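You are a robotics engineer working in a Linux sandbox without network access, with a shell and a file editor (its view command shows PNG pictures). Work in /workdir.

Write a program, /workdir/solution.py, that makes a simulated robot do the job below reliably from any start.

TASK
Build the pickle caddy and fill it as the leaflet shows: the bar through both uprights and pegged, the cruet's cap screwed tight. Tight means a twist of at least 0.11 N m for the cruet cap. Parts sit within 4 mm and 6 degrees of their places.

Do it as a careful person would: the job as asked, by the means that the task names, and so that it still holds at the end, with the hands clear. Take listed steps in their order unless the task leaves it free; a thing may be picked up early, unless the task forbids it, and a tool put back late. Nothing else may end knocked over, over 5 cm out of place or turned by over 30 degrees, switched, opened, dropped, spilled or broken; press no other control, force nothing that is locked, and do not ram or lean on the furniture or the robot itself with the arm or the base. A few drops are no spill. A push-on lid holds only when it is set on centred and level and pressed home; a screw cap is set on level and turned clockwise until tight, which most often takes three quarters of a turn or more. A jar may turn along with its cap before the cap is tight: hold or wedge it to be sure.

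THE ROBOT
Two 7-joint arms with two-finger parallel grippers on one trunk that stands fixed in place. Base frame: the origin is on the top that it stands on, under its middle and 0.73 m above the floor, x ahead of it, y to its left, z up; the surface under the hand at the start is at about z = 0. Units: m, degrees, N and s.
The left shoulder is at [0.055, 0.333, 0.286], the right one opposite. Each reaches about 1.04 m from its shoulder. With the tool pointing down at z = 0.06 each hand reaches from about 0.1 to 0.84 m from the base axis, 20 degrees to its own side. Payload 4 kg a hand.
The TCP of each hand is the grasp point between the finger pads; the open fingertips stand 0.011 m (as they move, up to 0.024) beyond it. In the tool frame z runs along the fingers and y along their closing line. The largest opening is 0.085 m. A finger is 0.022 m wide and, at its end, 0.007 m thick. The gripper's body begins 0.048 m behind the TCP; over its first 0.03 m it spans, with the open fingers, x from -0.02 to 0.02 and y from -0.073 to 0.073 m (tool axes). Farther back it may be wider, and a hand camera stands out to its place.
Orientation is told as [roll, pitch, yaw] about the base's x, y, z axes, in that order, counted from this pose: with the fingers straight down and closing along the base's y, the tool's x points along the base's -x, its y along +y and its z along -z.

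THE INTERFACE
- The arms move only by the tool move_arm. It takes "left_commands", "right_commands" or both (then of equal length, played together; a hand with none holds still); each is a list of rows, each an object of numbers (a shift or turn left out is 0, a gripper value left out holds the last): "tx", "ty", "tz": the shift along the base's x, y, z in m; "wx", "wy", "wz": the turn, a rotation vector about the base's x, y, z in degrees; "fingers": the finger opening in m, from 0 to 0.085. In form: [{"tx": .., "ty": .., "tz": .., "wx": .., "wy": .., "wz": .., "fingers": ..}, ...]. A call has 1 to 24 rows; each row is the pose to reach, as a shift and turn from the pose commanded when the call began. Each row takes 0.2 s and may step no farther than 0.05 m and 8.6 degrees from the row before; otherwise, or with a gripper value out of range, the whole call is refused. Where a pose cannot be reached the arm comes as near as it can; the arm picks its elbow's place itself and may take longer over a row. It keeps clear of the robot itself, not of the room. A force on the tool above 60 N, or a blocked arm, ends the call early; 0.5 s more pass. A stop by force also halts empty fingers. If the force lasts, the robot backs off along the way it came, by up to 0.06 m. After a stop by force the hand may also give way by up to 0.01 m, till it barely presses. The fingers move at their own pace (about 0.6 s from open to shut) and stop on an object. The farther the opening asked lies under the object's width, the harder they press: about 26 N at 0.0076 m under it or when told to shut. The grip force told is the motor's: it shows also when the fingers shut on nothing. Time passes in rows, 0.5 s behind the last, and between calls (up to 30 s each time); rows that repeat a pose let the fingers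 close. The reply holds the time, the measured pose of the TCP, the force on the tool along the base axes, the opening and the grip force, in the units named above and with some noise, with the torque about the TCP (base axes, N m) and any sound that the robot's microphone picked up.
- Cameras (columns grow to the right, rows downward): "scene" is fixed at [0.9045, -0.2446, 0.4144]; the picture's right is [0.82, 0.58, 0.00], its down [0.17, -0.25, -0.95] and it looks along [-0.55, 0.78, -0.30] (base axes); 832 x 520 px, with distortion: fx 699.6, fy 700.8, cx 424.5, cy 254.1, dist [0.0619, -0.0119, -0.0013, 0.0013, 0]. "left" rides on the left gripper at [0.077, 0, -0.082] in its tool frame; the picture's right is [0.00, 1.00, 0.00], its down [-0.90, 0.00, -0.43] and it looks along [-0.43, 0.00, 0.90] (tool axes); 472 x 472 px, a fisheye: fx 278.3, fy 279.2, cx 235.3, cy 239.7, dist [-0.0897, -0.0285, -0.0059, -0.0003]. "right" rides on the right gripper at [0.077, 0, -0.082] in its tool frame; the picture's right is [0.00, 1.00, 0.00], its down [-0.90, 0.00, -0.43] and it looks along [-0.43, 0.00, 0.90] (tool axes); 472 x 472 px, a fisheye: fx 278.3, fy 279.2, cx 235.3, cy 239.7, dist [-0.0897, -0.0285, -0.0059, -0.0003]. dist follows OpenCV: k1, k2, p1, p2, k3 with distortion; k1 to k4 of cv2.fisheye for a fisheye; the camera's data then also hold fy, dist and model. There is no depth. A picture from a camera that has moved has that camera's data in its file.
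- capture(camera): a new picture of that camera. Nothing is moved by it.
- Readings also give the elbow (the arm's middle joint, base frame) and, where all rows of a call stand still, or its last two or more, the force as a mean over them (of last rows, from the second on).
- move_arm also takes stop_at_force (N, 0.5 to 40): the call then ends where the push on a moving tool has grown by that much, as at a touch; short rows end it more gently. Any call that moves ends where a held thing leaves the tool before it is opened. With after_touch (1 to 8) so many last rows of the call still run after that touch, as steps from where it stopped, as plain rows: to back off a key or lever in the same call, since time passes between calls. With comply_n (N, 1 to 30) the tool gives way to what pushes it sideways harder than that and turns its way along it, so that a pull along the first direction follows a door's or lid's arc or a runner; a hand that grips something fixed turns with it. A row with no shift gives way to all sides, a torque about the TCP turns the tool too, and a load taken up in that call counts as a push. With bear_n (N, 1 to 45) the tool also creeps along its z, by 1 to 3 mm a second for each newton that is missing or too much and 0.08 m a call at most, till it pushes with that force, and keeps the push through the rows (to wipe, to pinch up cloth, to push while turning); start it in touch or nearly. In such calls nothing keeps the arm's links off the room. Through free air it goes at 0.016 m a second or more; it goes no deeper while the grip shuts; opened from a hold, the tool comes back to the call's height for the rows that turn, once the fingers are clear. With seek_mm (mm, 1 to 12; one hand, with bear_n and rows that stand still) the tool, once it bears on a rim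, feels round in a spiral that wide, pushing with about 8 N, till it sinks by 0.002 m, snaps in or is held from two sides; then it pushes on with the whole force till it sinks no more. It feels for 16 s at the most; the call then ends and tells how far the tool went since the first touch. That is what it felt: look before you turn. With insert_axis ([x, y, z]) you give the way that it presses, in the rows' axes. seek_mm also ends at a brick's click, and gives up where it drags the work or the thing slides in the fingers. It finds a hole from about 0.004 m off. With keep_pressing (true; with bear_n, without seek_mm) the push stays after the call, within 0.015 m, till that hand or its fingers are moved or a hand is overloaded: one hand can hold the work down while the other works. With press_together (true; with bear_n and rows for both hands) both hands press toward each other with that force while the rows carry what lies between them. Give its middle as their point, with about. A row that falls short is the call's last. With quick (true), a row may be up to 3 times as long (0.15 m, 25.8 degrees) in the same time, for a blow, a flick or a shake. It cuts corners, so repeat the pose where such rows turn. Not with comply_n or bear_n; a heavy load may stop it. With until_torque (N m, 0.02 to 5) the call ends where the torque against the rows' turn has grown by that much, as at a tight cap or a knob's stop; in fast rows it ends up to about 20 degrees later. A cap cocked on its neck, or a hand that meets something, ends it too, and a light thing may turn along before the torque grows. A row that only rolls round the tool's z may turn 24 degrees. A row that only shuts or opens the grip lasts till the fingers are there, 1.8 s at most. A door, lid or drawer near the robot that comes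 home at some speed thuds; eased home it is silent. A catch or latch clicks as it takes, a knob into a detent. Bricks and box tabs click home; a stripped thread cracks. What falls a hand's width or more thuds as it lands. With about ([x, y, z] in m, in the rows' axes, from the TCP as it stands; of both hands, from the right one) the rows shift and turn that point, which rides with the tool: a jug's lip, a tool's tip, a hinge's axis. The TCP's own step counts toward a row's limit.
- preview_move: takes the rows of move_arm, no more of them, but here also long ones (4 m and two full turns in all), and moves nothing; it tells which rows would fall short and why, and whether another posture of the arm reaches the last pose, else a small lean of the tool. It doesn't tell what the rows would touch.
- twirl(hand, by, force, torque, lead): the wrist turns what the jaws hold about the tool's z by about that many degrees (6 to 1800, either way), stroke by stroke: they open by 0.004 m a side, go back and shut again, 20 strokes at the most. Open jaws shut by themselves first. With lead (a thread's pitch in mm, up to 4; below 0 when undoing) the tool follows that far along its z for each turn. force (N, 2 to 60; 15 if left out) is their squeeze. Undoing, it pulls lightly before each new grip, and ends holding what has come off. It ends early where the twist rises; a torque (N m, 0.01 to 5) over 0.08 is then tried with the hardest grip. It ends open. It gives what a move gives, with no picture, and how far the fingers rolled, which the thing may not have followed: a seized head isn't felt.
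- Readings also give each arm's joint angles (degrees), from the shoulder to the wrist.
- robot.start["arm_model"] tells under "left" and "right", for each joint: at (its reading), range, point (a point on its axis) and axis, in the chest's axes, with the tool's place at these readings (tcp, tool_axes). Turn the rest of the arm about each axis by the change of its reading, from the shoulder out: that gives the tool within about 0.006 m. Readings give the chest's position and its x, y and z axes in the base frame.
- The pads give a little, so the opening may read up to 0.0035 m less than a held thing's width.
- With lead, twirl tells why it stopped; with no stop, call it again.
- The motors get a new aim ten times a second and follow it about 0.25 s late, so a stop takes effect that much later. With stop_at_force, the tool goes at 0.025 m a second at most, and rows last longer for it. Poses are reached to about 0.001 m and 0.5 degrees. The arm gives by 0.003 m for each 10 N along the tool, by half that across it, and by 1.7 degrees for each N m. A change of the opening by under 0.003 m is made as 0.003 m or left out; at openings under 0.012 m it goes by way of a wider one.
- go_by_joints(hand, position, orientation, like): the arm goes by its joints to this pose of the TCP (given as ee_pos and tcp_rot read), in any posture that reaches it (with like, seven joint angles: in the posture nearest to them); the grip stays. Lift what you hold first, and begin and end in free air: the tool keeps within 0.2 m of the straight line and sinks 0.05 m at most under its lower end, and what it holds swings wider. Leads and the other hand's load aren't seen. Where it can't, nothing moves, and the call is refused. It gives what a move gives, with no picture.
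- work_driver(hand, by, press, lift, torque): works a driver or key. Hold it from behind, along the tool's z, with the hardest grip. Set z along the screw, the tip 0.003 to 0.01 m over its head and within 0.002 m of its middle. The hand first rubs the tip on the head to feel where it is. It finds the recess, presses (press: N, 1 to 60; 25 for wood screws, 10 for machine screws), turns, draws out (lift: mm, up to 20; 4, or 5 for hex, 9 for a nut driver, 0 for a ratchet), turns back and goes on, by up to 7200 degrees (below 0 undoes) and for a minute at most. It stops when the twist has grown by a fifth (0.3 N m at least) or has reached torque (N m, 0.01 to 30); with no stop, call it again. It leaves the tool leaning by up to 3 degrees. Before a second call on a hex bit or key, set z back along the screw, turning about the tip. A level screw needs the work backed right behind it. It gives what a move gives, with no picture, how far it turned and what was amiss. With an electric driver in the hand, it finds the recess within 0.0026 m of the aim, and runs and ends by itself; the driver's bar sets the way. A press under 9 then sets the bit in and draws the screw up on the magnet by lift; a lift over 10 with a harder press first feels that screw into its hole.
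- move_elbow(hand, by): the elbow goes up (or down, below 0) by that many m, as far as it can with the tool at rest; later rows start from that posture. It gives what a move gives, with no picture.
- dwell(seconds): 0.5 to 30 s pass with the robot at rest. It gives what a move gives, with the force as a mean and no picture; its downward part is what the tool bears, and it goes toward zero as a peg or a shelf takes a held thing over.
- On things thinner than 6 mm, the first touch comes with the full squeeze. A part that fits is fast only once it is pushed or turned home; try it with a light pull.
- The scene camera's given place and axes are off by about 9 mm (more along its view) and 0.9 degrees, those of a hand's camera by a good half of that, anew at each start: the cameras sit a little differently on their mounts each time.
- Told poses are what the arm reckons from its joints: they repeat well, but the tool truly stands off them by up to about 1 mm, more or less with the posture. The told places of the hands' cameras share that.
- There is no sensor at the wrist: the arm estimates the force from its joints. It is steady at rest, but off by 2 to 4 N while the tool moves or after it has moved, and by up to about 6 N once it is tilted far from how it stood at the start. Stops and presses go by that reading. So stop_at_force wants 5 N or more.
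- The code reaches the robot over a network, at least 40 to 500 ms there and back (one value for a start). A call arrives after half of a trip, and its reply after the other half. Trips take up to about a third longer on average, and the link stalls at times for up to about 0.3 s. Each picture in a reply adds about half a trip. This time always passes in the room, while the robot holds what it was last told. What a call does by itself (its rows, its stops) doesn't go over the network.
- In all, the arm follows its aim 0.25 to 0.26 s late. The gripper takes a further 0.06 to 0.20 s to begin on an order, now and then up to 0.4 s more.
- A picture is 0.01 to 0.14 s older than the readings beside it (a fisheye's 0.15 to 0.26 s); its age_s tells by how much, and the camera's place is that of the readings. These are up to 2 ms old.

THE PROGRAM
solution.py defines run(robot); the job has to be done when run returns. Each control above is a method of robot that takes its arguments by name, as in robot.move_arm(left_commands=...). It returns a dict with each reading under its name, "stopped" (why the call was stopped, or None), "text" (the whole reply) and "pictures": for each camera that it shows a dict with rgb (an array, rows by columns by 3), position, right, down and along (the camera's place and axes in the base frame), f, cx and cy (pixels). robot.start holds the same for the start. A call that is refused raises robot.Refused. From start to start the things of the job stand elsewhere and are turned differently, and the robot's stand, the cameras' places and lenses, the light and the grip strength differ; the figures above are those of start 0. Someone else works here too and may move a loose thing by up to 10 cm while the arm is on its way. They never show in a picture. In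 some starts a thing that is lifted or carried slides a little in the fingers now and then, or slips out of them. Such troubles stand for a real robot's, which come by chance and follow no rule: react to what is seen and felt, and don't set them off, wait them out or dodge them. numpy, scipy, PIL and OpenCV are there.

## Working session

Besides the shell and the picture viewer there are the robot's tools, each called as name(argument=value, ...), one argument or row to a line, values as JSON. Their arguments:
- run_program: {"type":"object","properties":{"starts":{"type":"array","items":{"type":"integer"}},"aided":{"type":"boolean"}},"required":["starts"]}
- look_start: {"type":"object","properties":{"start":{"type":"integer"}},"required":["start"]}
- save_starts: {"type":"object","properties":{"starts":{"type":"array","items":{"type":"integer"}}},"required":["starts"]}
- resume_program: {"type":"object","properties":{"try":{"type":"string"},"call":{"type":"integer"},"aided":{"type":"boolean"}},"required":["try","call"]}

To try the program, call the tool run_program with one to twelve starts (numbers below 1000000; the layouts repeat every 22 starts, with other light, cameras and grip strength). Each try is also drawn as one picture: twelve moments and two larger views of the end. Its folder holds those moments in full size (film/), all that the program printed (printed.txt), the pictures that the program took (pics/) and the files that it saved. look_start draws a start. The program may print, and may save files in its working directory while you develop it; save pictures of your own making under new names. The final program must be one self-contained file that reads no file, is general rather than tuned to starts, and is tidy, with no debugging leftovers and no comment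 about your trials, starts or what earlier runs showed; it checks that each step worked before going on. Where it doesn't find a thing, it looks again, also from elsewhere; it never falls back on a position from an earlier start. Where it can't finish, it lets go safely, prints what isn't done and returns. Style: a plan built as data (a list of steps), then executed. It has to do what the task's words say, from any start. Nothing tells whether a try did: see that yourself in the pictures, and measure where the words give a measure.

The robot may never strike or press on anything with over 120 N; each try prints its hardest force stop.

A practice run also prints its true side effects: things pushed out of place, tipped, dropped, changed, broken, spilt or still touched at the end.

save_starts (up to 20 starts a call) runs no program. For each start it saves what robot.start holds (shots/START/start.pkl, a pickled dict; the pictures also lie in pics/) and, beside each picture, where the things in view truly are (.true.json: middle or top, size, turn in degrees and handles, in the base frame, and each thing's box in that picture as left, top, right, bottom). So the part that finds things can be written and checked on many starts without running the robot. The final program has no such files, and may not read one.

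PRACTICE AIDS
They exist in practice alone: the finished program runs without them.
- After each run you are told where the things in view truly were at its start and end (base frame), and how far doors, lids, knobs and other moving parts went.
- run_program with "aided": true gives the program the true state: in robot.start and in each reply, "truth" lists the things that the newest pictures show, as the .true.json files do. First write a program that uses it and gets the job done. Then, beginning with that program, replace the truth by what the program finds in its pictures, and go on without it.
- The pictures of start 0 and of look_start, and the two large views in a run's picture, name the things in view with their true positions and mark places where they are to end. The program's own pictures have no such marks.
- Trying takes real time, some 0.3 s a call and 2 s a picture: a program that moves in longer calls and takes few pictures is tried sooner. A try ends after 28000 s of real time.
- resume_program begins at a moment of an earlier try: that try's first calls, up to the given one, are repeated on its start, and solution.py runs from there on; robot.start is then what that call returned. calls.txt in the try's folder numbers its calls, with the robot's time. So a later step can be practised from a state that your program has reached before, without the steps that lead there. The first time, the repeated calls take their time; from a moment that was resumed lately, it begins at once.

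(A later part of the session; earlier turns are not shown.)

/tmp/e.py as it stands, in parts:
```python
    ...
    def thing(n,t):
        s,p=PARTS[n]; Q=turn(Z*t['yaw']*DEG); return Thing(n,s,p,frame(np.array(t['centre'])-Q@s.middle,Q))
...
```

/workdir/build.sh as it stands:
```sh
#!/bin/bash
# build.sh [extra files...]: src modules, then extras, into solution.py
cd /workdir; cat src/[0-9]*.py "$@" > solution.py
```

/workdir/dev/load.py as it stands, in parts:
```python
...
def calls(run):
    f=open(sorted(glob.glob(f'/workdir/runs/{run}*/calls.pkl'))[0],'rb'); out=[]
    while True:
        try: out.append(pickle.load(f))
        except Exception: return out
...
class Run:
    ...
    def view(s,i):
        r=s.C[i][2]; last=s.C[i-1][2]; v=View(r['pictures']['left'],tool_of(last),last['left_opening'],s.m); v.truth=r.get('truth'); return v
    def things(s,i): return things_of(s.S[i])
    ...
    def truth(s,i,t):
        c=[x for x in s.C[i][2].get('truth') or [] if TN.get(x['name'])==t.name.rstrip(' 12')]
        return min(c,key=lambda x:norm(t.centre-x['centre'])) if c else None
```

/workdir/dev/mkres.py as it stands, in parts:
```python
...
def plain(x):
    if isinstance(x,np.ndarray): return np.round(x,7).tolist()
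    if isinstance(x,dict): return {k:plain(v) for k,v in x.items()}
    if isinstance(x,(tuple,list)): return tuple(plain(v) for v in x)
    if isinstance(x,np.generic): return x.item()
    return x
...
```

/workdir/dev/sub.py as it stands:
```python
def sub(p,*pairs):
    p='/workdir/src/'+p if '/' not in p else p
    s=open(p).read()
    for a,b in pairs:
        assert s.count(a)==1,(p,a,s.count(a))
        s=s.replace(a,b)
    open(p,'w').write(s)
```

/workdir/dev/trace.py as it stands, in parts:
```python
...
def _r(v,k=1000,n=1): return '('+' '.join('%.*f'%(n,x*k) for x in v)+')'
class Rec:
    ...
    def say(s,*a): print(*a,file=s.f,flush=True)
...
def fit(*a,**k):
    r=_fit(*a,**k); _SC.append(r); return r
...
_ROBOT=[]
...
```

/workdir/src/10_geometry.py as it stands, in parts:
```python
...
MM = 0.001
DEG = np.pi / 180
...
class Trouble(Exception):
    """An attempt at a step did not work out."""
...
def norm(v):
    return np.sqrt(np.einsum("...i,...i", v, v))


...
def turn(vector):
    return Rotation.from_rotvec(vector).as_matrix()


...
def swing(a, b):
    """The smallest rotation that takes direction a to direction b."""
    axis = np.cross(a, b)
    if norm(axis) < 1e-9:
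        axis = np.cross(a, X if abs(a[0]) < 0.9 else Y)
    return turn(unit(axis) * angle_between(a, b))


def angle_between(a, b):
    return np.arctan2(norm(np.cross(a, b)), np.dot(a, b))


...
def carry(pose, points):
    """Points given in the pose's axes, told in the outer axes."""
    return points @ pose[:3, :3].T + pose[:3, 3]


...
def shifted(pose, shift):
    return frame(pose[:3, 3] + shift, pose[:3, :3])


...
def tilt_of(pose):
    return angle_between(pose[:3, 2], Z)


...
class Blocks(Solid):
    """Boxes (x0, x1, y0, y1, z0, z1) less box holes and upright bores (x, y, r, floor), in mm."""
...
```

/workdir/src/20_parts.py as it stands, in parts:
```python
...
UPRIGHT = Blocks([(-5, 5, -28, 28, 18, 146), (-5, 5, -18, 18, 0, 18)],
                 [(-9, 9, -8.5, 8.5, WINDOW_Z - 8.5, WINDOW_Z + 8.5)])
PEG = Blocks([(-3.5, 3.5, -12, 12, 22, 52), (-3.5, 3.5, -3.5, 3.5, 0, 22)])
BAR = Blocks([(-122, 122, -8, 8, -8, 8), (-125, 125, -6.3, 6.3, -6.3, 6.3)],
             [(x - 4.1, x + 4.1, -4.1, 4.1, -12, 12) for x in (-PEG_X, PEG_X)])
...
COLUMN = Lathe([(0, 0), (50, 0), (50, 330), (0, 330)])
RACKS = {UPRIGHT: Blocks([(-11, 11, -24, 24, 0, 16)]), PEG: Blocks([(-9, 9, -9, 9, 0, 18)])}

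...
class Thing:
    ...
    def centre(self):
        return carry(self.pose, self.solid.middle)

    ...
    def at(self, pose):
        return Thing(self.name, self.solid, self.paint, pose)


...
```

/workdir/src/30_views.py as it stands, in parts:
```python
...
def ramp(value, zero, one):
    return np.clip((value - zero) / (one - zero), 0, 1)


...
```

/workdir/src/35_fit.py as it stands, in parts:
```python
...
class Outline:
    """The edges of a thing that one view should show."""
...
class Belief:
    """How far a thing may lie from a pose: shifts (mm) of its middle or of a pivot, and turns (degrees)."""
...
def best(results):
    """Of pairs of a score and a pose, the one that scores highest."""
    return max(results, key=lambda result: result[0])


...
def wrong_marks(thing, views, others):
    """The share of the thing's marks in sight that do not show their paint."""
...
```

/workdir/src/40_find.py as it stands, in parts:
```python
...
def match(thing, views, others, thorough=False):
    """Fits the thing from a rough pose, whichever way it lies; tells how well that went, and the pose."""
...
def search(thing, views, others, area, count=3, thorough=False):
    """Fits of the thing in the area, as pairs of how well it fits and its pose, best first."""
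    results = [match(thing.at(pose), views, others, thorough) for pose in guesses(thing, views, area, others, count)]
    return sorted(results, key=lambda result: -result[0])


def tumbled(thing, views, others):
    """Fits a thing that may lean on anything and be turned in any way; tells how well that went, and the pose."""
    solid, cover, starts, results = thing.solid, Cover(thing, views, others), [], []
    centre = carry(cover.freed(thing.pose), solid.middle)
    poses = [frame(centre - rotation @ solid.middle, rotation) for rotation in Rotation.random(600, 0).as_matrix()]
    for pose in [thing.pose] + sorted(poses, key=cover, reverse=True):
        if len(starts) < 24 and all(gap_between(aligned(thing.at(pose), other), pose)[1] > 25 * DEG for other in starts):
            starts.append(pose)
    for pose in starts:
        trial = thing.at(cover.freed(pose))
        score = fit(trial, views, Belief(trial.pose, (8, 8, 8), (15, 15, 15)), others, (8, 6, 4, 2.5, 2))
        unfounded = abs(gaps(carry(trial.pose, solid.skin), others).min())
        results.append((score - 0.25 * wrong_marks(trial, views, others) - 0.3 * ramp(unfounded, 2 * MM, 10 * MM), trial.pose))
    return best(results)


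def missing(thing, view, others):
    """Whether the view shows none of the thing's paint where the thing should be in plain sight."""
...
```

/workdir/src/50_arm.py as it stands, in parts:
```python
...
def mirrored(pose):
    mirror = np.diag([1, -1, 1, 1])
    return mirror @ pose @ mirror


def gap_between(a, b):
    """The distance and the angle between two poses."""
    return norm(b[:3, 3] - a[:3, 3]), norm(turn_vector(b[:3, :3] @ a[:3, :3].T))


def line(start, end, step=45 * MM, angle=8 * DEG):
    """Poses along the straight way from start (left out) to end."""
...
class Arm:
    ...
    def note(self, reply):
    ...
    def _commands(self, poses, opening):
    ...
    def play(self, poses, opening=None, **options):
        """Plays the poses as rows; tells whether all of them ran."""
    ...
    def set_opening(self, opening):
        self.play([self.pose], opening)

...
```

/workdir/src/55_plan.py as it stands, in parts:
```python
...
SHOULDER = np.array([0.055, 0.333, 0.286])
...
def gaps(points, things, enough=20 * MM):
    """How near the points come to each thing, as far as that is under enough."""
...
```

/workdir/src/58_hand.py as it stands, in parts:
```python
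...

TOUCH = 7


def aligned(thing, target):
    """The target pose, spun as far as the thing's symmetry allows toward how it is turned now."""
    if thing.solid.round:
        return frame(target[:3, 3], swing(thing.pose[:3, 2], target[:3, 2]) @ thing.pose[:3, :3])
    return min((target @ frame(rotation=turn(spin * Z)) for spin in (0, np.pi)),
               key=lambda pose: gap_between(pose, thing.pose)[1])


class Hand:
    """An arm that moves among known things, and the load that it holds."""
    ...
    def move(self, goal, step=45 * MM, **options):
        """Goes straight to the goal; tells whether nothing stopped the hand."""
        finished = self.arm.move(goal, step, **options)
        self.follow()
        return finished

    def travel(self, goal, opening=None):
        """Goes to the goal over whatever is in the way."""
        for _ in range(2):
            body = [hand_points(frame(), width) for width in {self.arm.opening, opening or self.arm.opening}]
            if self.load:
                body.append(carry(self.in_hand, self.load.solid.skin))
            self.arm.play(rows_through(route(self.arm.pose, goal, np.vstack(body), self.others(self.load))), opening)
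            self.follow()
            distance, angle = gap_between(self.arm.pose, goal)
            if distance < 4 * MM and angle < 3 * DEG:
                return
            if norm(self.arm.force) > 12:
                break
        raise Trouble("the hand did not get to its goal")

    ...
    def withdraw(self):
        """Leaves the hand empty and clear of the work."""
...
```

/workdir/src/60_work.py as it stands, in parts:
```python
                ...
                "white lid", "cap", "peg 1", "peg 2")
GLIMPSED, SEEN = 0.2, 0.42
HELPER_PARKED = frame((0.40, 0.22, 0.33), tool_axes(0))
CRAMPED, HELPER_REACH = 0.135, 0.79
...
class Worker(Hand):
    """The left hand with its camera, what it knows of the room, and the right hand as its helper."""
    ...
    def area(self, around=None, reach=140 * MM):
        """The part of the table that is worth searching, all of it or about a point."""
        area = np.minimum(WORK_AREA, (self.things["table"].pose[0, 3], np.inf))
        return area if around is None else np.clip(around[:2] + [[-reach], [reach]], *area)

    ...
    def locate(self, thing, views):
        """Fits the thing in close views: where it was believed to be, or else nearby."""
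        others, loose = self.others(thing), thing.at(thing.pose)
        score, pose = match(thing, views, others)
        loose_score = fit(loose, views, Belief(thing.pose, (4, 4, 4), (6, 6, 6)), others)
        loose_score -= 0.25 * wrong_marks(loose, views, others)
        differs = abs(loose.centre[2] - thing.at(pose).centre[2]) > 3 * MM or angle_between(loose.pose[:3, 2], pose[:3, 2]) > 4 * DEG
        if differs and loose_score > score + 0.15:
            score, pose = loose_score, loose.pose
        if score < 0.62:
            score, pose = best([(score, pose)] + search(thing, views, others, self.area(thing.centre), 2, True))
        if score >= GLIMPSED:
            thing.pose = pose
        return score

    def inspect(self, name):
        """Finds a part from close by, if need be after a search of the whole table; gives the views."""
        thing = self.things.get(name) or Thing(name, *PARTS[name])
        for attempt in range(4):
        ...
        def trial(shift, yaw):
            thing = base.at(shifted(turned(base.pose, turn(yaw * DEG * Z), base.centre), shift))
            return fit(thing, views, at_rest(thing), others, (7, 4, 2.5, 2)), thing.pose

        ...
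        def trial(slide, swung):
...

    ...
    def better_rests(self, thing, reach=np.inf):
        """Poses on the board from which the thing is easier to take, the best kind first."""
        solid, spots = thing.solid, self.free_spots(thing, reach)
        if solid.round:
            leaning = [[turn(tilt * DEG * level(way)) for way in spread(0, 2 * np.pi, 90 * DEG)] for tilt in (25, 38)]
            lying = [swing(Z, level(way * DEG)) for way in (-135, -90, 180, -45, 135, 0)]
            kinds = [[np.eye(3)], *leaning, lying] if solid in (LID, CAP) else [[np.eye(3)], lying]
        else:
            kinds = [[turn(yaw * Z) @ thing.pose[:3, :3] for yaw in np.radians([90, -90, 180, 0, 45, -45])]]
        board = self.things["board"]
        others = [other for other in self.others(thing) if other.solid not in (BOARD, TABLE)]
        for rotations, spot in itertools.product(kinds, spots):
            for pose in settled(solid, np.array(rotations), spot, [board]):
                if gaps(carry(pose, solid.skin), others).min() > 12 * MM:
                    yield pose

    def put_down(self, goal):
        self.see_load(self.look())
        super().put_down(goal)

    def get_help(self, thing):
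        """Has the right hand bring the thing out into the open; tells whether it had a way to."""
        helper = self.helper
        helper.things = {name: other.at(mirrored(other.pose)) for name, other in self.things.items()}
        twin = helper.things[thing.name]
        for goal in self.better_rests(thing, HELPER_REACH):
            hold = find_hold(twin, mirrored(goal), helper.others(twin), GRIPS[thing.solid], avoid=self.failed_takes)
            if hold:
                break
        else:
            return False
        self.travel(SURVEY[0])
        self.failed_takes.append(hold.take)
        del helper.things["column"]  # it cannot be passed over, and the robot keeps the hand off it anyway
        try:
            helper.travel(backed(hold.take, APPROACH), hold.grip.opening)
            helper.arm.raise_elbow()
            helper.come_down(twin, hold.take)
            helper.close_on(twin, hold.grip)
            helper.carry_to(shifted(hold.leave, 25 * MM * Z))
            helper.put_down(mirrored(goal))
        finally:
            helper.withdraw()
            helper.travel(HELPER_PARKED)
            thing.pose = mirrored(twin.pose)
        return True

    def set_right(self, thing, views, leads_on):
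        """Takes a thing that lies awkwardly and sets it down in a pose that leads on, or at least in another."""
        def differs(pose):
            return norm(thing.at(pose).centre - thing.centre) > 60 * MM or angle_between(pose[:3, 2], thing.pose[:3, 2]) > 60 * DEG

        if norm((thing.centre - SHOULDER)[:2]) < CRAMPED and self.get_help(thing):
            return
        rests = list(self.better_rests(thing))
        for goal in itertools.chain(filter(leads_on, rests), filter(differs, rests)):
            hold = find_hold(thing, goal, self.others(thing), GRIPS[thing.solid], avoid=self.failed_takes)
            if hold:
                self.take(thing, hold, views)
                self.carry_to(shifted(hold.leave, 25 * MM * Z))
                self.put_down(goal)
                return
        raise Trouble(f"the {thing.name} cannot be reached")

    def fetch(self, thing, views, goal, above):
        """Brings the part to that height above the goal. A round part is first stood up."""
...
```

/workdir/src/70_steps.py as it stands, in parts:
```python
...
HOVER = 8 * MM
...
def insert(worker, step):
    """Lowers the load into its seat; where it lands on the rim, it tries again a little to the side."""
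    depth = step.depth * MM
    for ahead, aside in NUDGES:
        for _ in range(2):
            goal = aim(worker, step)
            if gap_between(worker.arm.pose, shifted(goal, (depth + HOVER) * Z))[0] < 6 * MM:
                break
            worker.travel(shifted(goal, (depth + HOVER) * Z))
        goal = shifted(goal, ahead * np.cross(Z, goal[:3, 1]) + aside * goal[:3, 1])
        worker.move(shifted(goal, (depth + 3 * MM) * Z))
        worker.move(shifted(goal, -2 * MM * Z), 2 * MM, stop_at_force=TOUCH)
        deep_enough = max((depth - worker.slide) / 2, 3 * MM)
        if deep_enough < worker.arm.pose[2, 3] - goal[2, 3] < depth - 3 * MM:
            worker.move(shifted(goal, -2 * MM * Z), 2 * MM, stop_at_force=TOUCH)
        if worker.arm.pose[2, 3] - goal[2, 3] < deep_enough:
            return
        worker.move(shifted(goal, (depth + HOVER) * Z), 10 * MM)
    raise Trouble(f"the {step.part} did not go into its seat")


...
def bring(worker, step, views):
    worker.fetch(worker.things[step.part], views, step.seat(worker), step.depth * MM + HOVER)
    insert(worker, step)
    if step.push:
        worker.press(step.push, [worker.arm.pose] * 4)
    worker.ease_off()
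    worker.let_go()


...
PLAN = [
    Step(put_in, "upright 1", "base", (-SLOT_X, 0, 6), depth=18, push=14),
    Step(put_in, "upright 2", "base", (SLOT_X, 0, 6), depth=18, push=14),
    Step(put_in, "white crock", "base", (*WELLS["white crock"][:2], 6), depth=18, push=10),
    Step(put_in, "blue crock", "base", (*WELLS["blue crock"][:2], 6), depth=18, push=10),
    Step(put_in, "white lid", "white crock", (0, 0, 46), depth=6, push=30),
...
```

```bash
cd /workdir/dev && export OMP_NUM_THREADS=1 OPENBLAS_NUM_THREADS=1 && python3 - <<'EOF'
from sub import sub
sub('20_parts.py',
('''RACKS = {UPRIGHT: Blocks([(-11, 11, -24, 24, 0, 16)]), PEG: Blocks([(-9, 9, -9, 9, 0, 18)])}''',
'''RACKS = {UPRIGHT: Blocks([(-11, 11, -24, 24, 0, 16)], [(-5.5, 5.5, -18.5, 18.5, -9, 30)]),
         PEG: Blocks([(-9, 9, -9, 9, 0, 18)], [(-4, 4, -4, 4, -9, 30)])}'''))
sub('40_find.py',
('''        unfounded = abs(gaps(carry(trial.pose, solid.skin), others).min())
        results.append((score - 0.25 * wrong_marks(trial, views, others) - 0.3 * ramp(unfounded, 2 * MM, 10 * MM), trial.pose))
    return best(results)
''','''        unfounded = abs(gaps(carry(trial.pose, solid.skin), others).min())
        score -= 0.25 * wrong_marks(trial, views, others) + 0.3 * ramp(unfounded, 2 * MM, 10 * MM)
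        edges = sum(len(Outline(view, trial, others)) for view in views)
        results.append(((score - 0.25) * np.sqrt(edges) - 0.3 * tilt_of(trial.pose), (score, trial.pose)))
    return best(results)[1]
'''))
sub('60_work.py',
('''        if score >= GLIMPSED:
            thing.pose = pose
        return score
''','''        if score < 0.62:
            tumbled_score, tumbled_pose = tumbled(thing.at(pose), views, others)
            if tumbled_score > max(score + 0.1, 0.5):
                score, pose = tumbled_score, tumbled_pose
        if score >= GLIMPSED:
            thing.pose = pose
        return score
'''))
EOF
cat > t13.py <<'EOF'
from load import *
import re
lim=float(sys.argv[2]) if len(sys.argv)>2 else 0.63
for run in sorted(glob.glob('/workdir/runs/'+sys.argv[1])):
    run=run.split('/')[-1]; R=None; caps=[]
    for l in open(f'/workdir/runs/{run}/log.txt'):
        m=re.match(r'\s+#(\d+) capt',l)
        if m: caps.append(int(m.group(1)))
        m=re.match(r'LOCATE ([-\d.]+) (.*?) \(.*? T([\d.]+)( err\(.*?\) trueT\d+)?',l)
        if m and float(m.group(1))<lim:
            R=R or Run(run); calls=caps[-2:]; V=[R.view(c) for c in calls]; T=R.things(calls[-1]); name=m.group(2); t=T[name]
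            w=Worker.__new__(Worker); w.things=T; w.failed_takes=[]; w.seats={}; w.load=None; t0=time.time()
            s=w.locate(t,V); tr=R.truth(calls[-1],t)
            print(run,calls,name,'was',m.group(1),'T'+m.group(3),m.group(4),'| now %.2f'%s,'T%.1f'%(tilt_of(t.pose)/DEG),tr and np.round((t.centre-tr['centre'])*1e3,1),'%.0fs'%(time.time()-t0),flush=True)
EOF
(python3 t13.py '026*' > /tmp/a.txt 2>&1 &) ; python3 t13.py '024*' > /tmp/b.txt 2>&1; sleep 45; cat /tmp/a.txt /tmp/b.txt
```

```text
026_start11 [234, 237] cruet was 0.59 T0.0  err(-1.1 -0.8 0.0) trueT0 | now 0.59 T0.0 [-1.1 -0.8  0. ] 5s
026_start11 [250, 253] cruet was 0.49 T0.0  err(-0.6 -0.2 0.0) trueT0 | now 0.49 T0.0 [-0.6 -0.3  0. ] 4s
026_start14 [133, 136] blue crock was 0.62 T0.0  err(0.9 0.8 -0.0) trueT0 | now 0.62 T0.0 [ 0.9  0.8 -0. ] 4s
026_start14 [229, 232] cruet was 0.62 T90.0  err(-1.0 -0.6 -0.1) trueT90 | now 0.62 T90.0 [-1.  -0.6 -0.1] 0s
026_start15 [87, 90] upright 2 was 0.45 T90.1  err(-0.6 -1.1 4.8) trueT86 | now 0.69 T85.7 [-1.5  0.9 -2.2] 4s
026_start15 [145, 148] upright 2 was 0.51 T1.6  err(-0.6 4.4 0.0) trueT6 | now 0.83 T6.6 [-0.9  0.1 -1.3] 5s
026_start15 [211, 214] blue crock was 0.58 T17.6  err(-0.4 0.9 -1.0) trueT17 | now 0.59 T17.6 [-0.4  0.8 -1. ] 4s
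026_start15 [246, 249] blue crock was 0.42 T90.3  err(3.6 -0.6 -5.9) trueT26 | now 0.73 T28.2 [-1.1  0.8  0.4] 4s
026_start15 [252, 255] blue crock was 0.16 T90.3  err(3.6 -0.6 -5.9) trueT26 | now 0.81 T24.5 [-0.5  0.8  0. ] 9s
026_start15 [283, 286] blue crock was 0.28 T94.5  err(-1.1 2.3 -5.8) trueT26 | now 0.67 T27.0 [-0.8  1.   0.2] 5s
026_start15 [289, 292] blue crock was 0.24 T91.3  err(4.0 0.9 -3.8) trueT26 | now 0.70 T28.0 [-1.   0.8  0. ] 3s
026_start15 [296, 299] blue crock was 0.24 T90.8  err(4.7 1.1 -3.4) trueT26 | now 0.83 T24.5 [-0.8  0.9 -0.2] 4s
026_start15 [302, 305] blue crock was 0.29 T90.7  err(-2.7 2.7 -5.1) trueT26 | now 0.84 T24.6 [-0.6  1.  -0.2] 4s
026_start15 [308, 311] blue crock was 0.24 T88.4  err(-2.3 3.6 -7.3) trueT26 | now 0.82 T24.6 [-0.7  0.9 -0.3] 4s
026_start15 [339, 342] blue crock was 0.30 T92.8  err(-3.2 2.9 -5.2) trueT26 | now 0.83 T24.6 [-0.6  0.9  0.2] 5s
026_start15 [345, 348] blue crock was 0.31 T96.7  err(-3.2 2.5 -5.1) trueT26 | now 0.72 T27.8 [-0.9  0.9 -0.3] 4s
026_start15 [352, 355] blue crock was 0.21 T0.0  err(6.8 1.1 -9.0) trueT26 | now 0.81 T24.6 [-0.4  0.9  0.5] 10s
026_start15 [358, 361] blue crock was 0.29 T91.5  err(-3.5 2.7 -6.2) trueT26 | now 0.83 T24.7 [-0.7  1.  -0.4] 5s
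026_start15 [390, 393] blue crock was 0.22 T89.4  err(3.9 2.4 -6.7) trueT26 | now 0.83 T24.5 [-0.7  1.   0.2] 3s
026_start15 [396, 399] blue crock was 0.16 T89.4  err(3.9 2.4 -6.7) trueT26 | now 0.84 T24.6 [-0.7  0.8 -0.4] 5s
026_start15 [403, 406] blue crock was 0.25 T91.3  err(4.0 1.4 -3.6) trueT26 | now 0.70 T27.6 [-1.1  0.9 -0.3] 5s
026_start15 [409, 412] blue crock was 0.25 T87.4  err(-0.9 2.4 -6.6) trueT26 | now 0.73 T28.1 [-1.2  1.  -0.5] 5s
026_start15 [441, 444] blue crock was 0.30 T93.8  err(-2.4 2.6 -7.7) trueT26 | now 0.84 T24.7 [-0.7  0.9 -0. ] 4s
026_start15 [447, 450] blue crock was 0.16 T93.8  err(-2.4 2.6 -7.7) trueT26 | now 0.83 T24.5 [-0.7  0.8 -0.4] 4s
026_start17 [249, 252] cruet was 0.56 T90.0  err(-0.2 -1.6 -0.1) trueT90 | now 0.56 T90.0 [-0.2 -1.6 -0.1] 5s
026_start17 [445, 448] shaker was 0.62 T0.0  err(0.7 -1.3 -0.0) trueT0 | now 0.62 T0.0 [ 0.7 -1.3 -0. ] 7s
026_start19 [138, 141] blue crock was 0.59 T0.0  err(-0.1 -0.6 0.0) trueT0 | now 0.59 T0.0 [-0.1 -0.6  0. ] 4s
026_start19 [235, 238] cruet was 0.61 T90.0  err(-1.3 -0.9 -0.1) trueT90 | now 0.60 T90.0 [-1.2 -0.9 -0.1] 5s
026_start19 [255, 258] cruet was 0.56 T0.0  err(-1.1 -0.6 0.0) trueT0 | now 0.56 T0.0 [-1.1 -0.7  0. ] 10s
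026_start19 [475, 478] shaker was 0.53 T0.0  err(0.7 -0.9 0.0) trueT0 | now 0.52 T0.0 [ 0.7 -0.9  0. ] 6s
026_start21 [214, 217] cruet was 0.58 T0.0  err(0.5 -0.8 -0.0) trueT0 | now 0.58 T0.0 [ 0.5 -0.8 -0. ] 9s
026_start21 [487, 490] bar was 0.59 T0.0  err(0.8 -1.3 -0.0) trueT0 | now 0.59 T0.0 [ 0.8 -1.3 -0. ] 6s
026_start24 [517, 520] shaker was 0.59 T0.0  err(0.6 0.1 -0.0) trueT0 | now 0.59 T0.0 [ 0.6  0.1 -0. ] 6s
026_start26 [318, 321] cruet was 0.55 T0.0  err(-0.2 0.1 0.0) trueT0 | now 0.54 T0.0 [-0.2  0.1  0. ] 7s
026_start5 [252, 255] cruet was 0.58 T0.0  err(-0.5 -0.6 -0.0) trueT0 | now 0.58 T0.0 [-0.5 -0.6 -0. ] 9s
026_start7 [229, 232] cruet was 0.55 T0.0  err(0.4 0.7 -0.0) trueT0 | now 0.56 T0.0 [ 0.3  0.6 -0. ] 5s
026_start7 [429, 432] bar was 0.51 T0.0  err(0.3 -0.9 -0.0) trueT0 | now 0.51 T0.0 [ 0.3 -0.9 -0. ] 6s
024_start1 [226, 229] cruet was 0.60 T90.0  err(0.0 -1.4 -0.1) trueT90 | now 0.70 T87.1 [ 0.2 -1.5  0.5] 5s
024_start1 [528, 531] bar was 0.60 T0.0  err(0.3 -2.0 -0.0) trueT0 | now 0.60 T0.0 [ 0.3 -2.  -0. ] 7s
024_start1 [534, 537] bar was 0.61 T0.0  err(0.3 -2.0 -0.0) trueT0 | now 0.61 T0.0 [ 0.3 -2.  -0. ] 11s
024_start1 [544, 547] bar was 0.62 T0.0  err(-0.5 -0.6 -0.0) trueT0 | now 0.62 T0.0 [-0.5 -0.6 -0. ] 1s
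024_start10 [133, 136] blue crock was 0.59 T21.6  err(0.1 0.9 0.0) trueT23 | now 0.59 T21.7 [ 0.1  0.9 -0. ] 4s
024_start10 [153, 156] blue crock was 0.62 T0.0  err(-0.8 0.5 0.0) trueT0 | now 0.62 T0.0 [-0.8  0.5  0. ] 4s
024_start10 [250, 253] cruet was 0.57 T0.0  err(-0.4 0.4 0.0) trueT0 | now 0.57 T0.0 [-0.4  0.4  0. ] 5s
024_start10 [494, 497] shaker was 0.62 T90.0  err(-0.5 0.9 0.1) trueT90 | now 0.70 T90.0 [-0.5  0.9  0.1] 1s
024_start10 [579, 582] bar was 0.61 T0.0  err(-0.9 0.5 -0.0) trueT0 | now 0.61 T0.0 [-0.9  0.5 -0. ] 6s
024_start11 [229, 232] cruet was 0.61 T0.0  err(-1.2 -0.4 0.0) trueT0 | now 0.61 T0.0 [-1.2 -0.4  0. ] 4s
024_start12 [114, 117] blue crock was 0.62 T0.0  err(0.5 -0.7 0.0) trueT0 | now 0.62 T0.0 [ 0.5 -0.7  0. ] 1s
024_start12 [210, 213] cruet was 0.60 T90.0  err(0.6 -0.6 0.0) trueT90 | now 0.60 T90.0 [ 0.6 -0.6  0. ] 10s
024_start14 [133, 136] blue crock was 0.61 T0.0  err(0.1 0.4 0.0) trueT0 | now 0.61 T0.0 [0.1 0.4 0. ] 5s
024_start14 [229, 232] cruet was 0.61 T90.0  err(-1.0 -0.3 -0.1) trueT90 | now 0.62 T90.0 [-1.  -0.3 -0.1] 4s
024_start14 [585, 588] peg 1 was 0.20 T0.0  err(13.1 -1.1 -14.0) trueT120 | now 0.20 T0.0 [ 13.1  -1.1 -14. ] 3s
024_start14 [591, 594] peg 1 was 0.18 T0.0  err(13.1 -1.1 -14.0) trueT120 | now 0.53 T54.2 [-27.5 -39.2 -77.7] 2s
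024_start14 [622, 625] peg 1 was 0.18 T0.0  err(-339.1 54.6 -142.0) trueT120 | now 0.18 T0.0 [-339.1   54.6 -142. ] 2s
024_start14 [628, 631] peg 1 was 0.20 T0.0  err(-339.1 54.6 -142.0) trueT120 | now 0.20 T0.0 [-339.1   54.6 -142. ] 2s
024_start14 [635, 638] peg 1 was 0.19 T0.0  err(-339.1 54.6 -142.0) trueT120 | now 0.19 T0.0 [-339.1   54.6 -142. ] 2s
024_start14 [641, 644] peg 1 was 0.17 T0.0  err(-339.1 54.6 -142.0) trueT120 | now 0.17 T0.0 [-339.1   54.6 -142. ] 2s
024_start14 [673, 676] peg 1 was 0.08 T0.1  err(65.7 -79.0 -142.0) trueT120 | now 0.08 T0.1 [  65.7  -79.  -142. ] 2s
024_start14 [679, 682] peg 1 was 0.09 T0.1  err(65.7 -79.0 -142.0) trueT120 | now 0.09 T0.1 [  65.7  -79.  -142. ] 2s
024_start14 [686, 689] peg 1 was 0.07 T0.1  err(65.7 -79.0 -142.0) trueT120 | now 0.07 T0.1 [  65.7  -79.  -142. ] 3s
024_start14 [692, 695] peg 1 was 0.09 T0.1  err(65.7 -79.0 -142.0) trueT120 | now 0.09 T0.1 [  65.7  -79.  -142. ] 3s
024_start14 [698, 701] peg 1 was 0.09 T0.1  err(65.7 -79.0 -142.0) trueT120 | now 0.09 T0.1 [  65.7  -79.  -142. ] 3s
024_start14 [729, 732] peg 1 was 0.21 T0.0  err(-338.0 57.2 -142.0) trueT120 | now 0.21 T0.0 [-338.    57.2 -142. ] 3s
024_start14 [735, 738] peg 1 was 0.20 T0.0  err(-340.6 56.2 -142.0) trueT120 | now 0.20 T0.0 [-340.6   56.2 -142. ] 3s
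024_start14 [742, 745] peg 1 was 0.20 T0.0  err(-341.1 57.5 -142.0) trueT120 | now 0.21 T0.0 [-341.    57.5 -142. ] 2s
024_start14 [748, 751] peg 1 was 0.20 T0.0  err(-340.9 57.2 -142.0) trueT120 | now 0.20 T0.0 [-340.9   57.2 -142. ] 2s
024_start14 [754, 757] peg 1 was 0.20 T0.1  err(-341.1 57.6 -142.0) trueT120 | now 0.21 T0.0 [-341.1   57.5 -142. ] 3s
024_start14 [785, 788] peg 1 was 0.22 T0.0  err(-340.7 57.2 -142.0) trueT120 | now 0.22 T0.0 [-340.7   57.2 -142. ] 3s
024_start14 [791, 794] peg 1 was 0.20 T0.0  err(-340.7 57.2 -142.0) trueT120 | now 0.18 T0.0 [-340.7   57.2 -142. ] 6s
024_start16 [398, 401] bar was 0.56 T0.0  err(-0.1 -2.0 -0.0) trueT0 | now 0.68 T7.8 [ 0.8 -2.   0.5] 7s
024_start18 [551, 554] shaker was 0.58 T0.0  err(0.4 -0.2 -0.0) trueT0 | now 0.60 T0.0 [ 0.4 -0.2 -0. ] 7s
024_start18 [581, 584] bar was 0.55 T0.0  err(-0.6 -0.7 -0.0) trueT0 | now 0.55 T0.0 [-0.6 -0.7 -0. ] 6s
024_start3 [133, 136] blue crock was 0.56 T0.0  err(0.7 -0.2 0.0) trueT0 | now 0.56 T0.0 [ 0.7 -0.2  0. ] 4s
024_start3 [212, 215] blue lid was 0.10 T0.0  err(-11.2 49.9 0.0) trueT0 | now 0.10 T0.0 [-11.2  49.9   0. ] 3s
024_start3 [218, 221] blue lid was 0.27 T150.1  err(-7.6 12.2 0.8) trueT0 | now 0.28 T151.1 [-7.5 12.3  0.6] 3s
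024_start3 [250, 253] cruet was 0.59 T0.0  err(-0.0 0.1 0.0) trueT0 | now 0.59 T0.0 [-0.   0.1  0. ] 6s
024_start5 [251, 254] cruet was 0.59 T0.0  err(-0.3 -0.7 0.0) trueT0 | now 0.59 T0.0 [-0.3 -0.7  0. ] 7s
024_start5 [593, 596] peg 2 was 0.47 T90.0  err(-17.3 13.2 -0.5) trueT90 | now 0.65 T90.0 [-0.9 -1.2 -0.5] 0s
024_start5 [599, 602] peg 2 was 0.45 T90.1  err(-16.8 13.1 -0.4) trueT90 | now 0.59 T89.7 [-0.1 -1.2 -0.4] 3s
024_start5 [619, 622] peg 2 was 0.45 T89.9  err(-13.7 -18.1 -0.3) trueT90 | now 0.72 T90.0 [ 0.5 -1.2 -0.5] 0s
024_start5 [680, 683] peg 2 was 0.61 T89.8  err(0.6 -0.6 -0.3) trueT90 | now 0.61 T89.8 [ 0.6 -0.6 -0.3] 3s
024_start5 [720, 723] peg 2 was 0.61 T90.2  err(0.7 -0.7 -0.2) trueT90 | now 0.61 T90.2 [ 0.7 -0.7 -0.2] 4s
024_start5 [761, 764] peg 2 was 0.59 T89.4  err(0.3 -0.4 -0.1) trueT90 | now 0.59 T89.4 [ 0.3 -0.4 -0. ] 4s
024_start6 [244, 247] cruet was 0.62 T0.0  err(-0.2 -0.0 -0.0) trueT0 | now 0.62 T0.0 [-0.2 -0.  -0. ] 2s
024_start6 [417, 420] shaker was 0.54 T90.0  err(-0.4 1.4 0.2) trueT90 | now 0.62 T90.0 [-0.4  1.5  0.1] 1s
024_start7 [238, 241] cruet was 0.59 T0.0  err(-0.1 0.9 -0.0) trueT0 | now 0.59 T0.0 [-0.1  0.9 -0. ] 5s
024_start8 [396, 399] shaker was 0.57 T0.0  err(-0.8 -1.0 -0.0) trueT0 | now 0.56 T0.0 [-0.8 -1.1 -0. ] 6s
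```

```bash
cd /workdir/dev && export OMP_NUM_THREADS=1 OPENBLAS_NUM_THREADS=1 && python3 - <<'EOF'
from sub import sub
sub('60_work.py',
('''        """Fits the thing in close views: where it was believed to be, or else nearby."""
        others, loose = self.others(thing), thing.at(thing.pose)
        score, pose = match(thing, views, others)
        loose_score = fit(loose, views, Belief(thing.pose, (4, 4, 4), (6, 6, 6)), others)
        loose_score -= 0.25 * wrong_marks(loose, views, others)
        differs = abs(loose.centre[2] - thing.at(pose).centre[2]) > 3 * MM or angle_between(loose.pose[:3, 2], pose[:3, 2]) > 4 * DEG
        if differs and loose_score > score + 0.15:
            score, pose = loose_score, loose.pose
        if score < 0.62:
            score, pose = best([(score, pose)] + search(thing, views, others, self.area(thing.centre), 2, True))
        if score < 0.62:
            tumbled_score, tumbled_pose = tumbled(thing.at(pose), views, others)
            if tumbled_score > max(score + 0.1, 0.5):
                score, pose = tumbled_score, tumbled_pose
        if score >= GLIMPSED:
''','''        """Fits the thing in close views: where it was believed to be, or else nearby."""
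        def likelier(plain, odd):
            """An odd pose has to differ from a plain one, and to fit much better."""
            skin = thing.solid.skin
            apart = norm(carry(aligned(thing.at(plain[1]), odd[1]), skin) - carry(plain[1], skin)).max()
            return odd if apart > 2.5 * MM and odd[0] > max(plain[0] + 0.15, SEEN) else plain

        others, loose = self.others(thing), thing.at(thing.pose)
        loose_score = fit(loose, views, Belief(thing.pose, (4, 4, 4), (6, 6, 6)), others)
        loose_score -= 0.25 * wrong_marks(loose, views, others)
        score, pose = likelier(match(thing, views, others), (loose_score, loose.pose))
        if score < WELL_SEEN:
            score, pose = best([(score, pose)] + search(thing, views, others, self.area(thing.centre), 2, True))
        if score < WELL_SEEN:
            score, pose = likelier((score, pose), tumbled(thing.at(pose), views, others))
        if score >= GLIMPSED:
'''),
('''GLIMPSED, SEEN = 0.2, 0.42''','''GLIMPSED, SEEN, WELL_SEEN = 0.2, 0.42, 0.62'''),
('''            kinds = [[turn(yaw * Z) @ thing.pose[:3, :3] for yaw in np.radians([90, -90, 180, 0, 45, -45])]]
''','''            face = thing.pose[:3, 2 if solid is BAR else 0]
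            flat = swing(face, np.copysign(1, face[2]) * Z) @ thing.pose[:3, :3]
            kinds = [[turn(yaw * Z) @ flat for yaw in np.radians([90, -90, 180, 0, 45, -45])]]
'''),
('''            helper.put_down(mirrored(goal))
''','''            helper.put_down(mirrored(goal))
            self.failed_takes.pop()
'''),
('''        if norm((thing.centre - SHOULDER)[:2]) < CRAMPED and self.get_help(thing):
            return
''','''        cramped = norm((thing.centre - SHOULDER)[:2]) < CRAMPED
        if cramped and len(self.failed_takes) < 2 and self.get_help(thing):
            return
'''),
('''                self.put_down(goal)
                return
        raise Trouble(f"the {thing.name} cannot be reached")
''','''                self.put_down(goal)
                return
        if not self.get_help(thing):
            raise Trouble(f"the {thing.name} cannot be reached")
'''))
sub('58_hand.py',
('''TOUCH = 7
''','''TOUCH = 7
SAG = 22 * MM  # the room that is left under a load, as it may slide down in the fingers
'''),
('''                body.append(carry(self.in_hand, self.load.solid.skin))
''','''                load = carry(self.in_hand, self.load.solid.skin)
                body += [load, load - SAG * self.arm.pose[2, :3], load - SAG * goal[2, :3]]
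'''))
sub('70_steps.py',
('''            if gap_between(worker.arm.pose, shifted(goal, (depth + HOVER) * Z))[0] < 6 * MM:
                break
            worker.travel(shifted(goal, (depth + HOVER) * Z))
''','''            offset = worker.arm.pose[:3, 3] - goal[:3, 3]
            if norm(offset[:2]) < 6 * MM and offset[2] > depth + 2 * MM:
                break
            worker.travel(shifted(goal, (depth + HOVER) * Z))
'''),
('''        worker.move(shifted(goal, (depth + 3 * MM) * Z))
''','''        worker.move(shifted(goal, (depth + 3 * MM) * Z), 12 * MM)
'''),
('''step.depth * MM + HOVER)
    insert''','''step.depth * MM + SAG)
    insert'''))
EOF
cat > drop.py <<'EOF'


# ---- dev only: let parts fall on the way, to practise the recovery
_RNG=[]; _DROPPED=set(); _DROP_P=0.33
_carry_to=Hand.carry_to
def _carry_drop(self,tool):
    R=_ROBOT[0]
    if not _RNG: _RNG.append(np.random.default_rng(int(np.asarray(R.start['pictures']['left']['rgb']).sum())))
    rng=_RNG[0]; name=self.load.name
    if self.arm.side!='left' or name in _DROPPED or rng.random()>_DROP_P: return _carry_to(self,tool)
    _DROPPED.add(name); play=self.arm.play; n=[0]
    def dropping(poses,opening=None,**o):
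        n[0]+=1
        if n[0]<2: return play(poses,opening,**o)
        self.arm.play=play; k=int(rng.integers(1,len(poses)+1)); k0=max(0,k-6)
        if k0: play(poses[:k0])
        rows=line(self.arm.pose,poses[k0])+poses[k0+1:k+1]; rows+=rows[-1:]
        cmd=self.arm._commands(rows,None)
        for r in cmd['left_commands'][-3:]: r['fingers']=min(0.085,(self.grip.width+6)*MM)
        self.arm.note(R.move_arm(**cmd)); R.say('DROP',name,'row',k,'of',len(poses),_r(self.arm.pose[:3,3]))
        self.arm.set_opening(max(0,self.grip.width-8)*MM); return False
    self.arm.play=dropping
    try: return _carry_to(self,tool)
    finally: self.arm.play=play
Hand.carry_to=_carry_drop
EOF
cd .. && ./build.sh dev/trace.py dev/drop.py && python3 -c "import solution; print('ok')" && cd dev && python3 t13.py '024_start16' && python3 t13.py '026_start15' 0.52 | head -5
```

```text
ok
024_start16 [398, 401] bar was 0.56 T0.0  err(-0.1 -2.0 -0.0) trueT0 | now 0.56 T0.0 [-0.1 -2.  -0. ] 6s
026_start15 [87, 90] upright 2 was 0.45 T90.1  err(-0.6 -1.1 4.8) trueT86 | now 0.69 T85.7 [-1.5  0.9 -2.2] 6s
026_start15 [145, 148] upright 2 was 0.51 T1.6  err(-0.6 4.4 0.0) trueT6 | now 0.83 T6.6 [-0.9  0.1 -1.3] 8s
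026_start15 [246, 249] blue crock was 0.42 T90.3  err(3.6 -0.6 -5.9) trueT26 | now 0.73 T28.2 [-1.1  0.8  0.4] 4s
026_start15 [252, 255] blue crock was 0.16 T90.3  err(3.6 -0.6 -5.9) trueT26 | now 0.81 T24.5 [-0.5  0.8  0. ] 3s
026_start15 [283, 286] blue crock was 0.28 T94.5  err(-1.1 2.3 -5.8) trueT26 | now 0.67 T27.0 [-0.8  1.   0.2] 4sTraceback (most recent call last):
  File "/workdir/dev/t13.py", line 14, in <module>
    print(run,calls,name,'was',m.group(1),'T'+m.group(3),m.group(4),'| now %.2f'%s,'T%.1f'%(tilt_of(t.pose)/DEG),tr and np.round((t.centre-tr['centre'])*1e3,1),'%.0fs'%(time.time()-t0),flush=True)
    ~~~~~^^^^^^^^^^^^^^^^^^^^^^^^^^^^^^^^^^^^^^^^^^^^^^^^^^^^^^^^^^^^^^^^^^^^^^^^^^^^^^^^^^^^^^^^^^^^^^^^^^^^^^^^^^^^^^^^^^^^^^^^^^^^^^^^^^^^^^^^^^^^^^^^^^^^^^^^^^^^^^^^^^^^^^^^^^^^^^^^^^^^^^^^^^^
BrokenPipeError: [Errno 32] Broken pipe
Exception ignored on flushing sys.stdout:
BrokenPipeError: [Errno 32] Broken pipe
```

```bash
cd /workdir/dev && cat >> drop.py <<'EOF'
PLAN[7]=replace(PLAN[7],action=put_in,place=(0,0,68.5),push=TOUCH)
_FAILED=set(); _co=carry_out
def carry_out(w,step):
    needs={step.on}|({'upright 1','upright 2'} if step.part=='bar' else set())
    if needs&_FAILED or not _co(w,step,4):
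        _FAILED.add(step.part); print('GAVE UP',step.part)
        if not needs&_FAILED: w.withdraw()
    return True
def review(w): return []
EOF
cd .. && ./build.sh dev/trace.py dev/drop.py && python3 -c "import solution; print('ok')"
```

```text
ok
```

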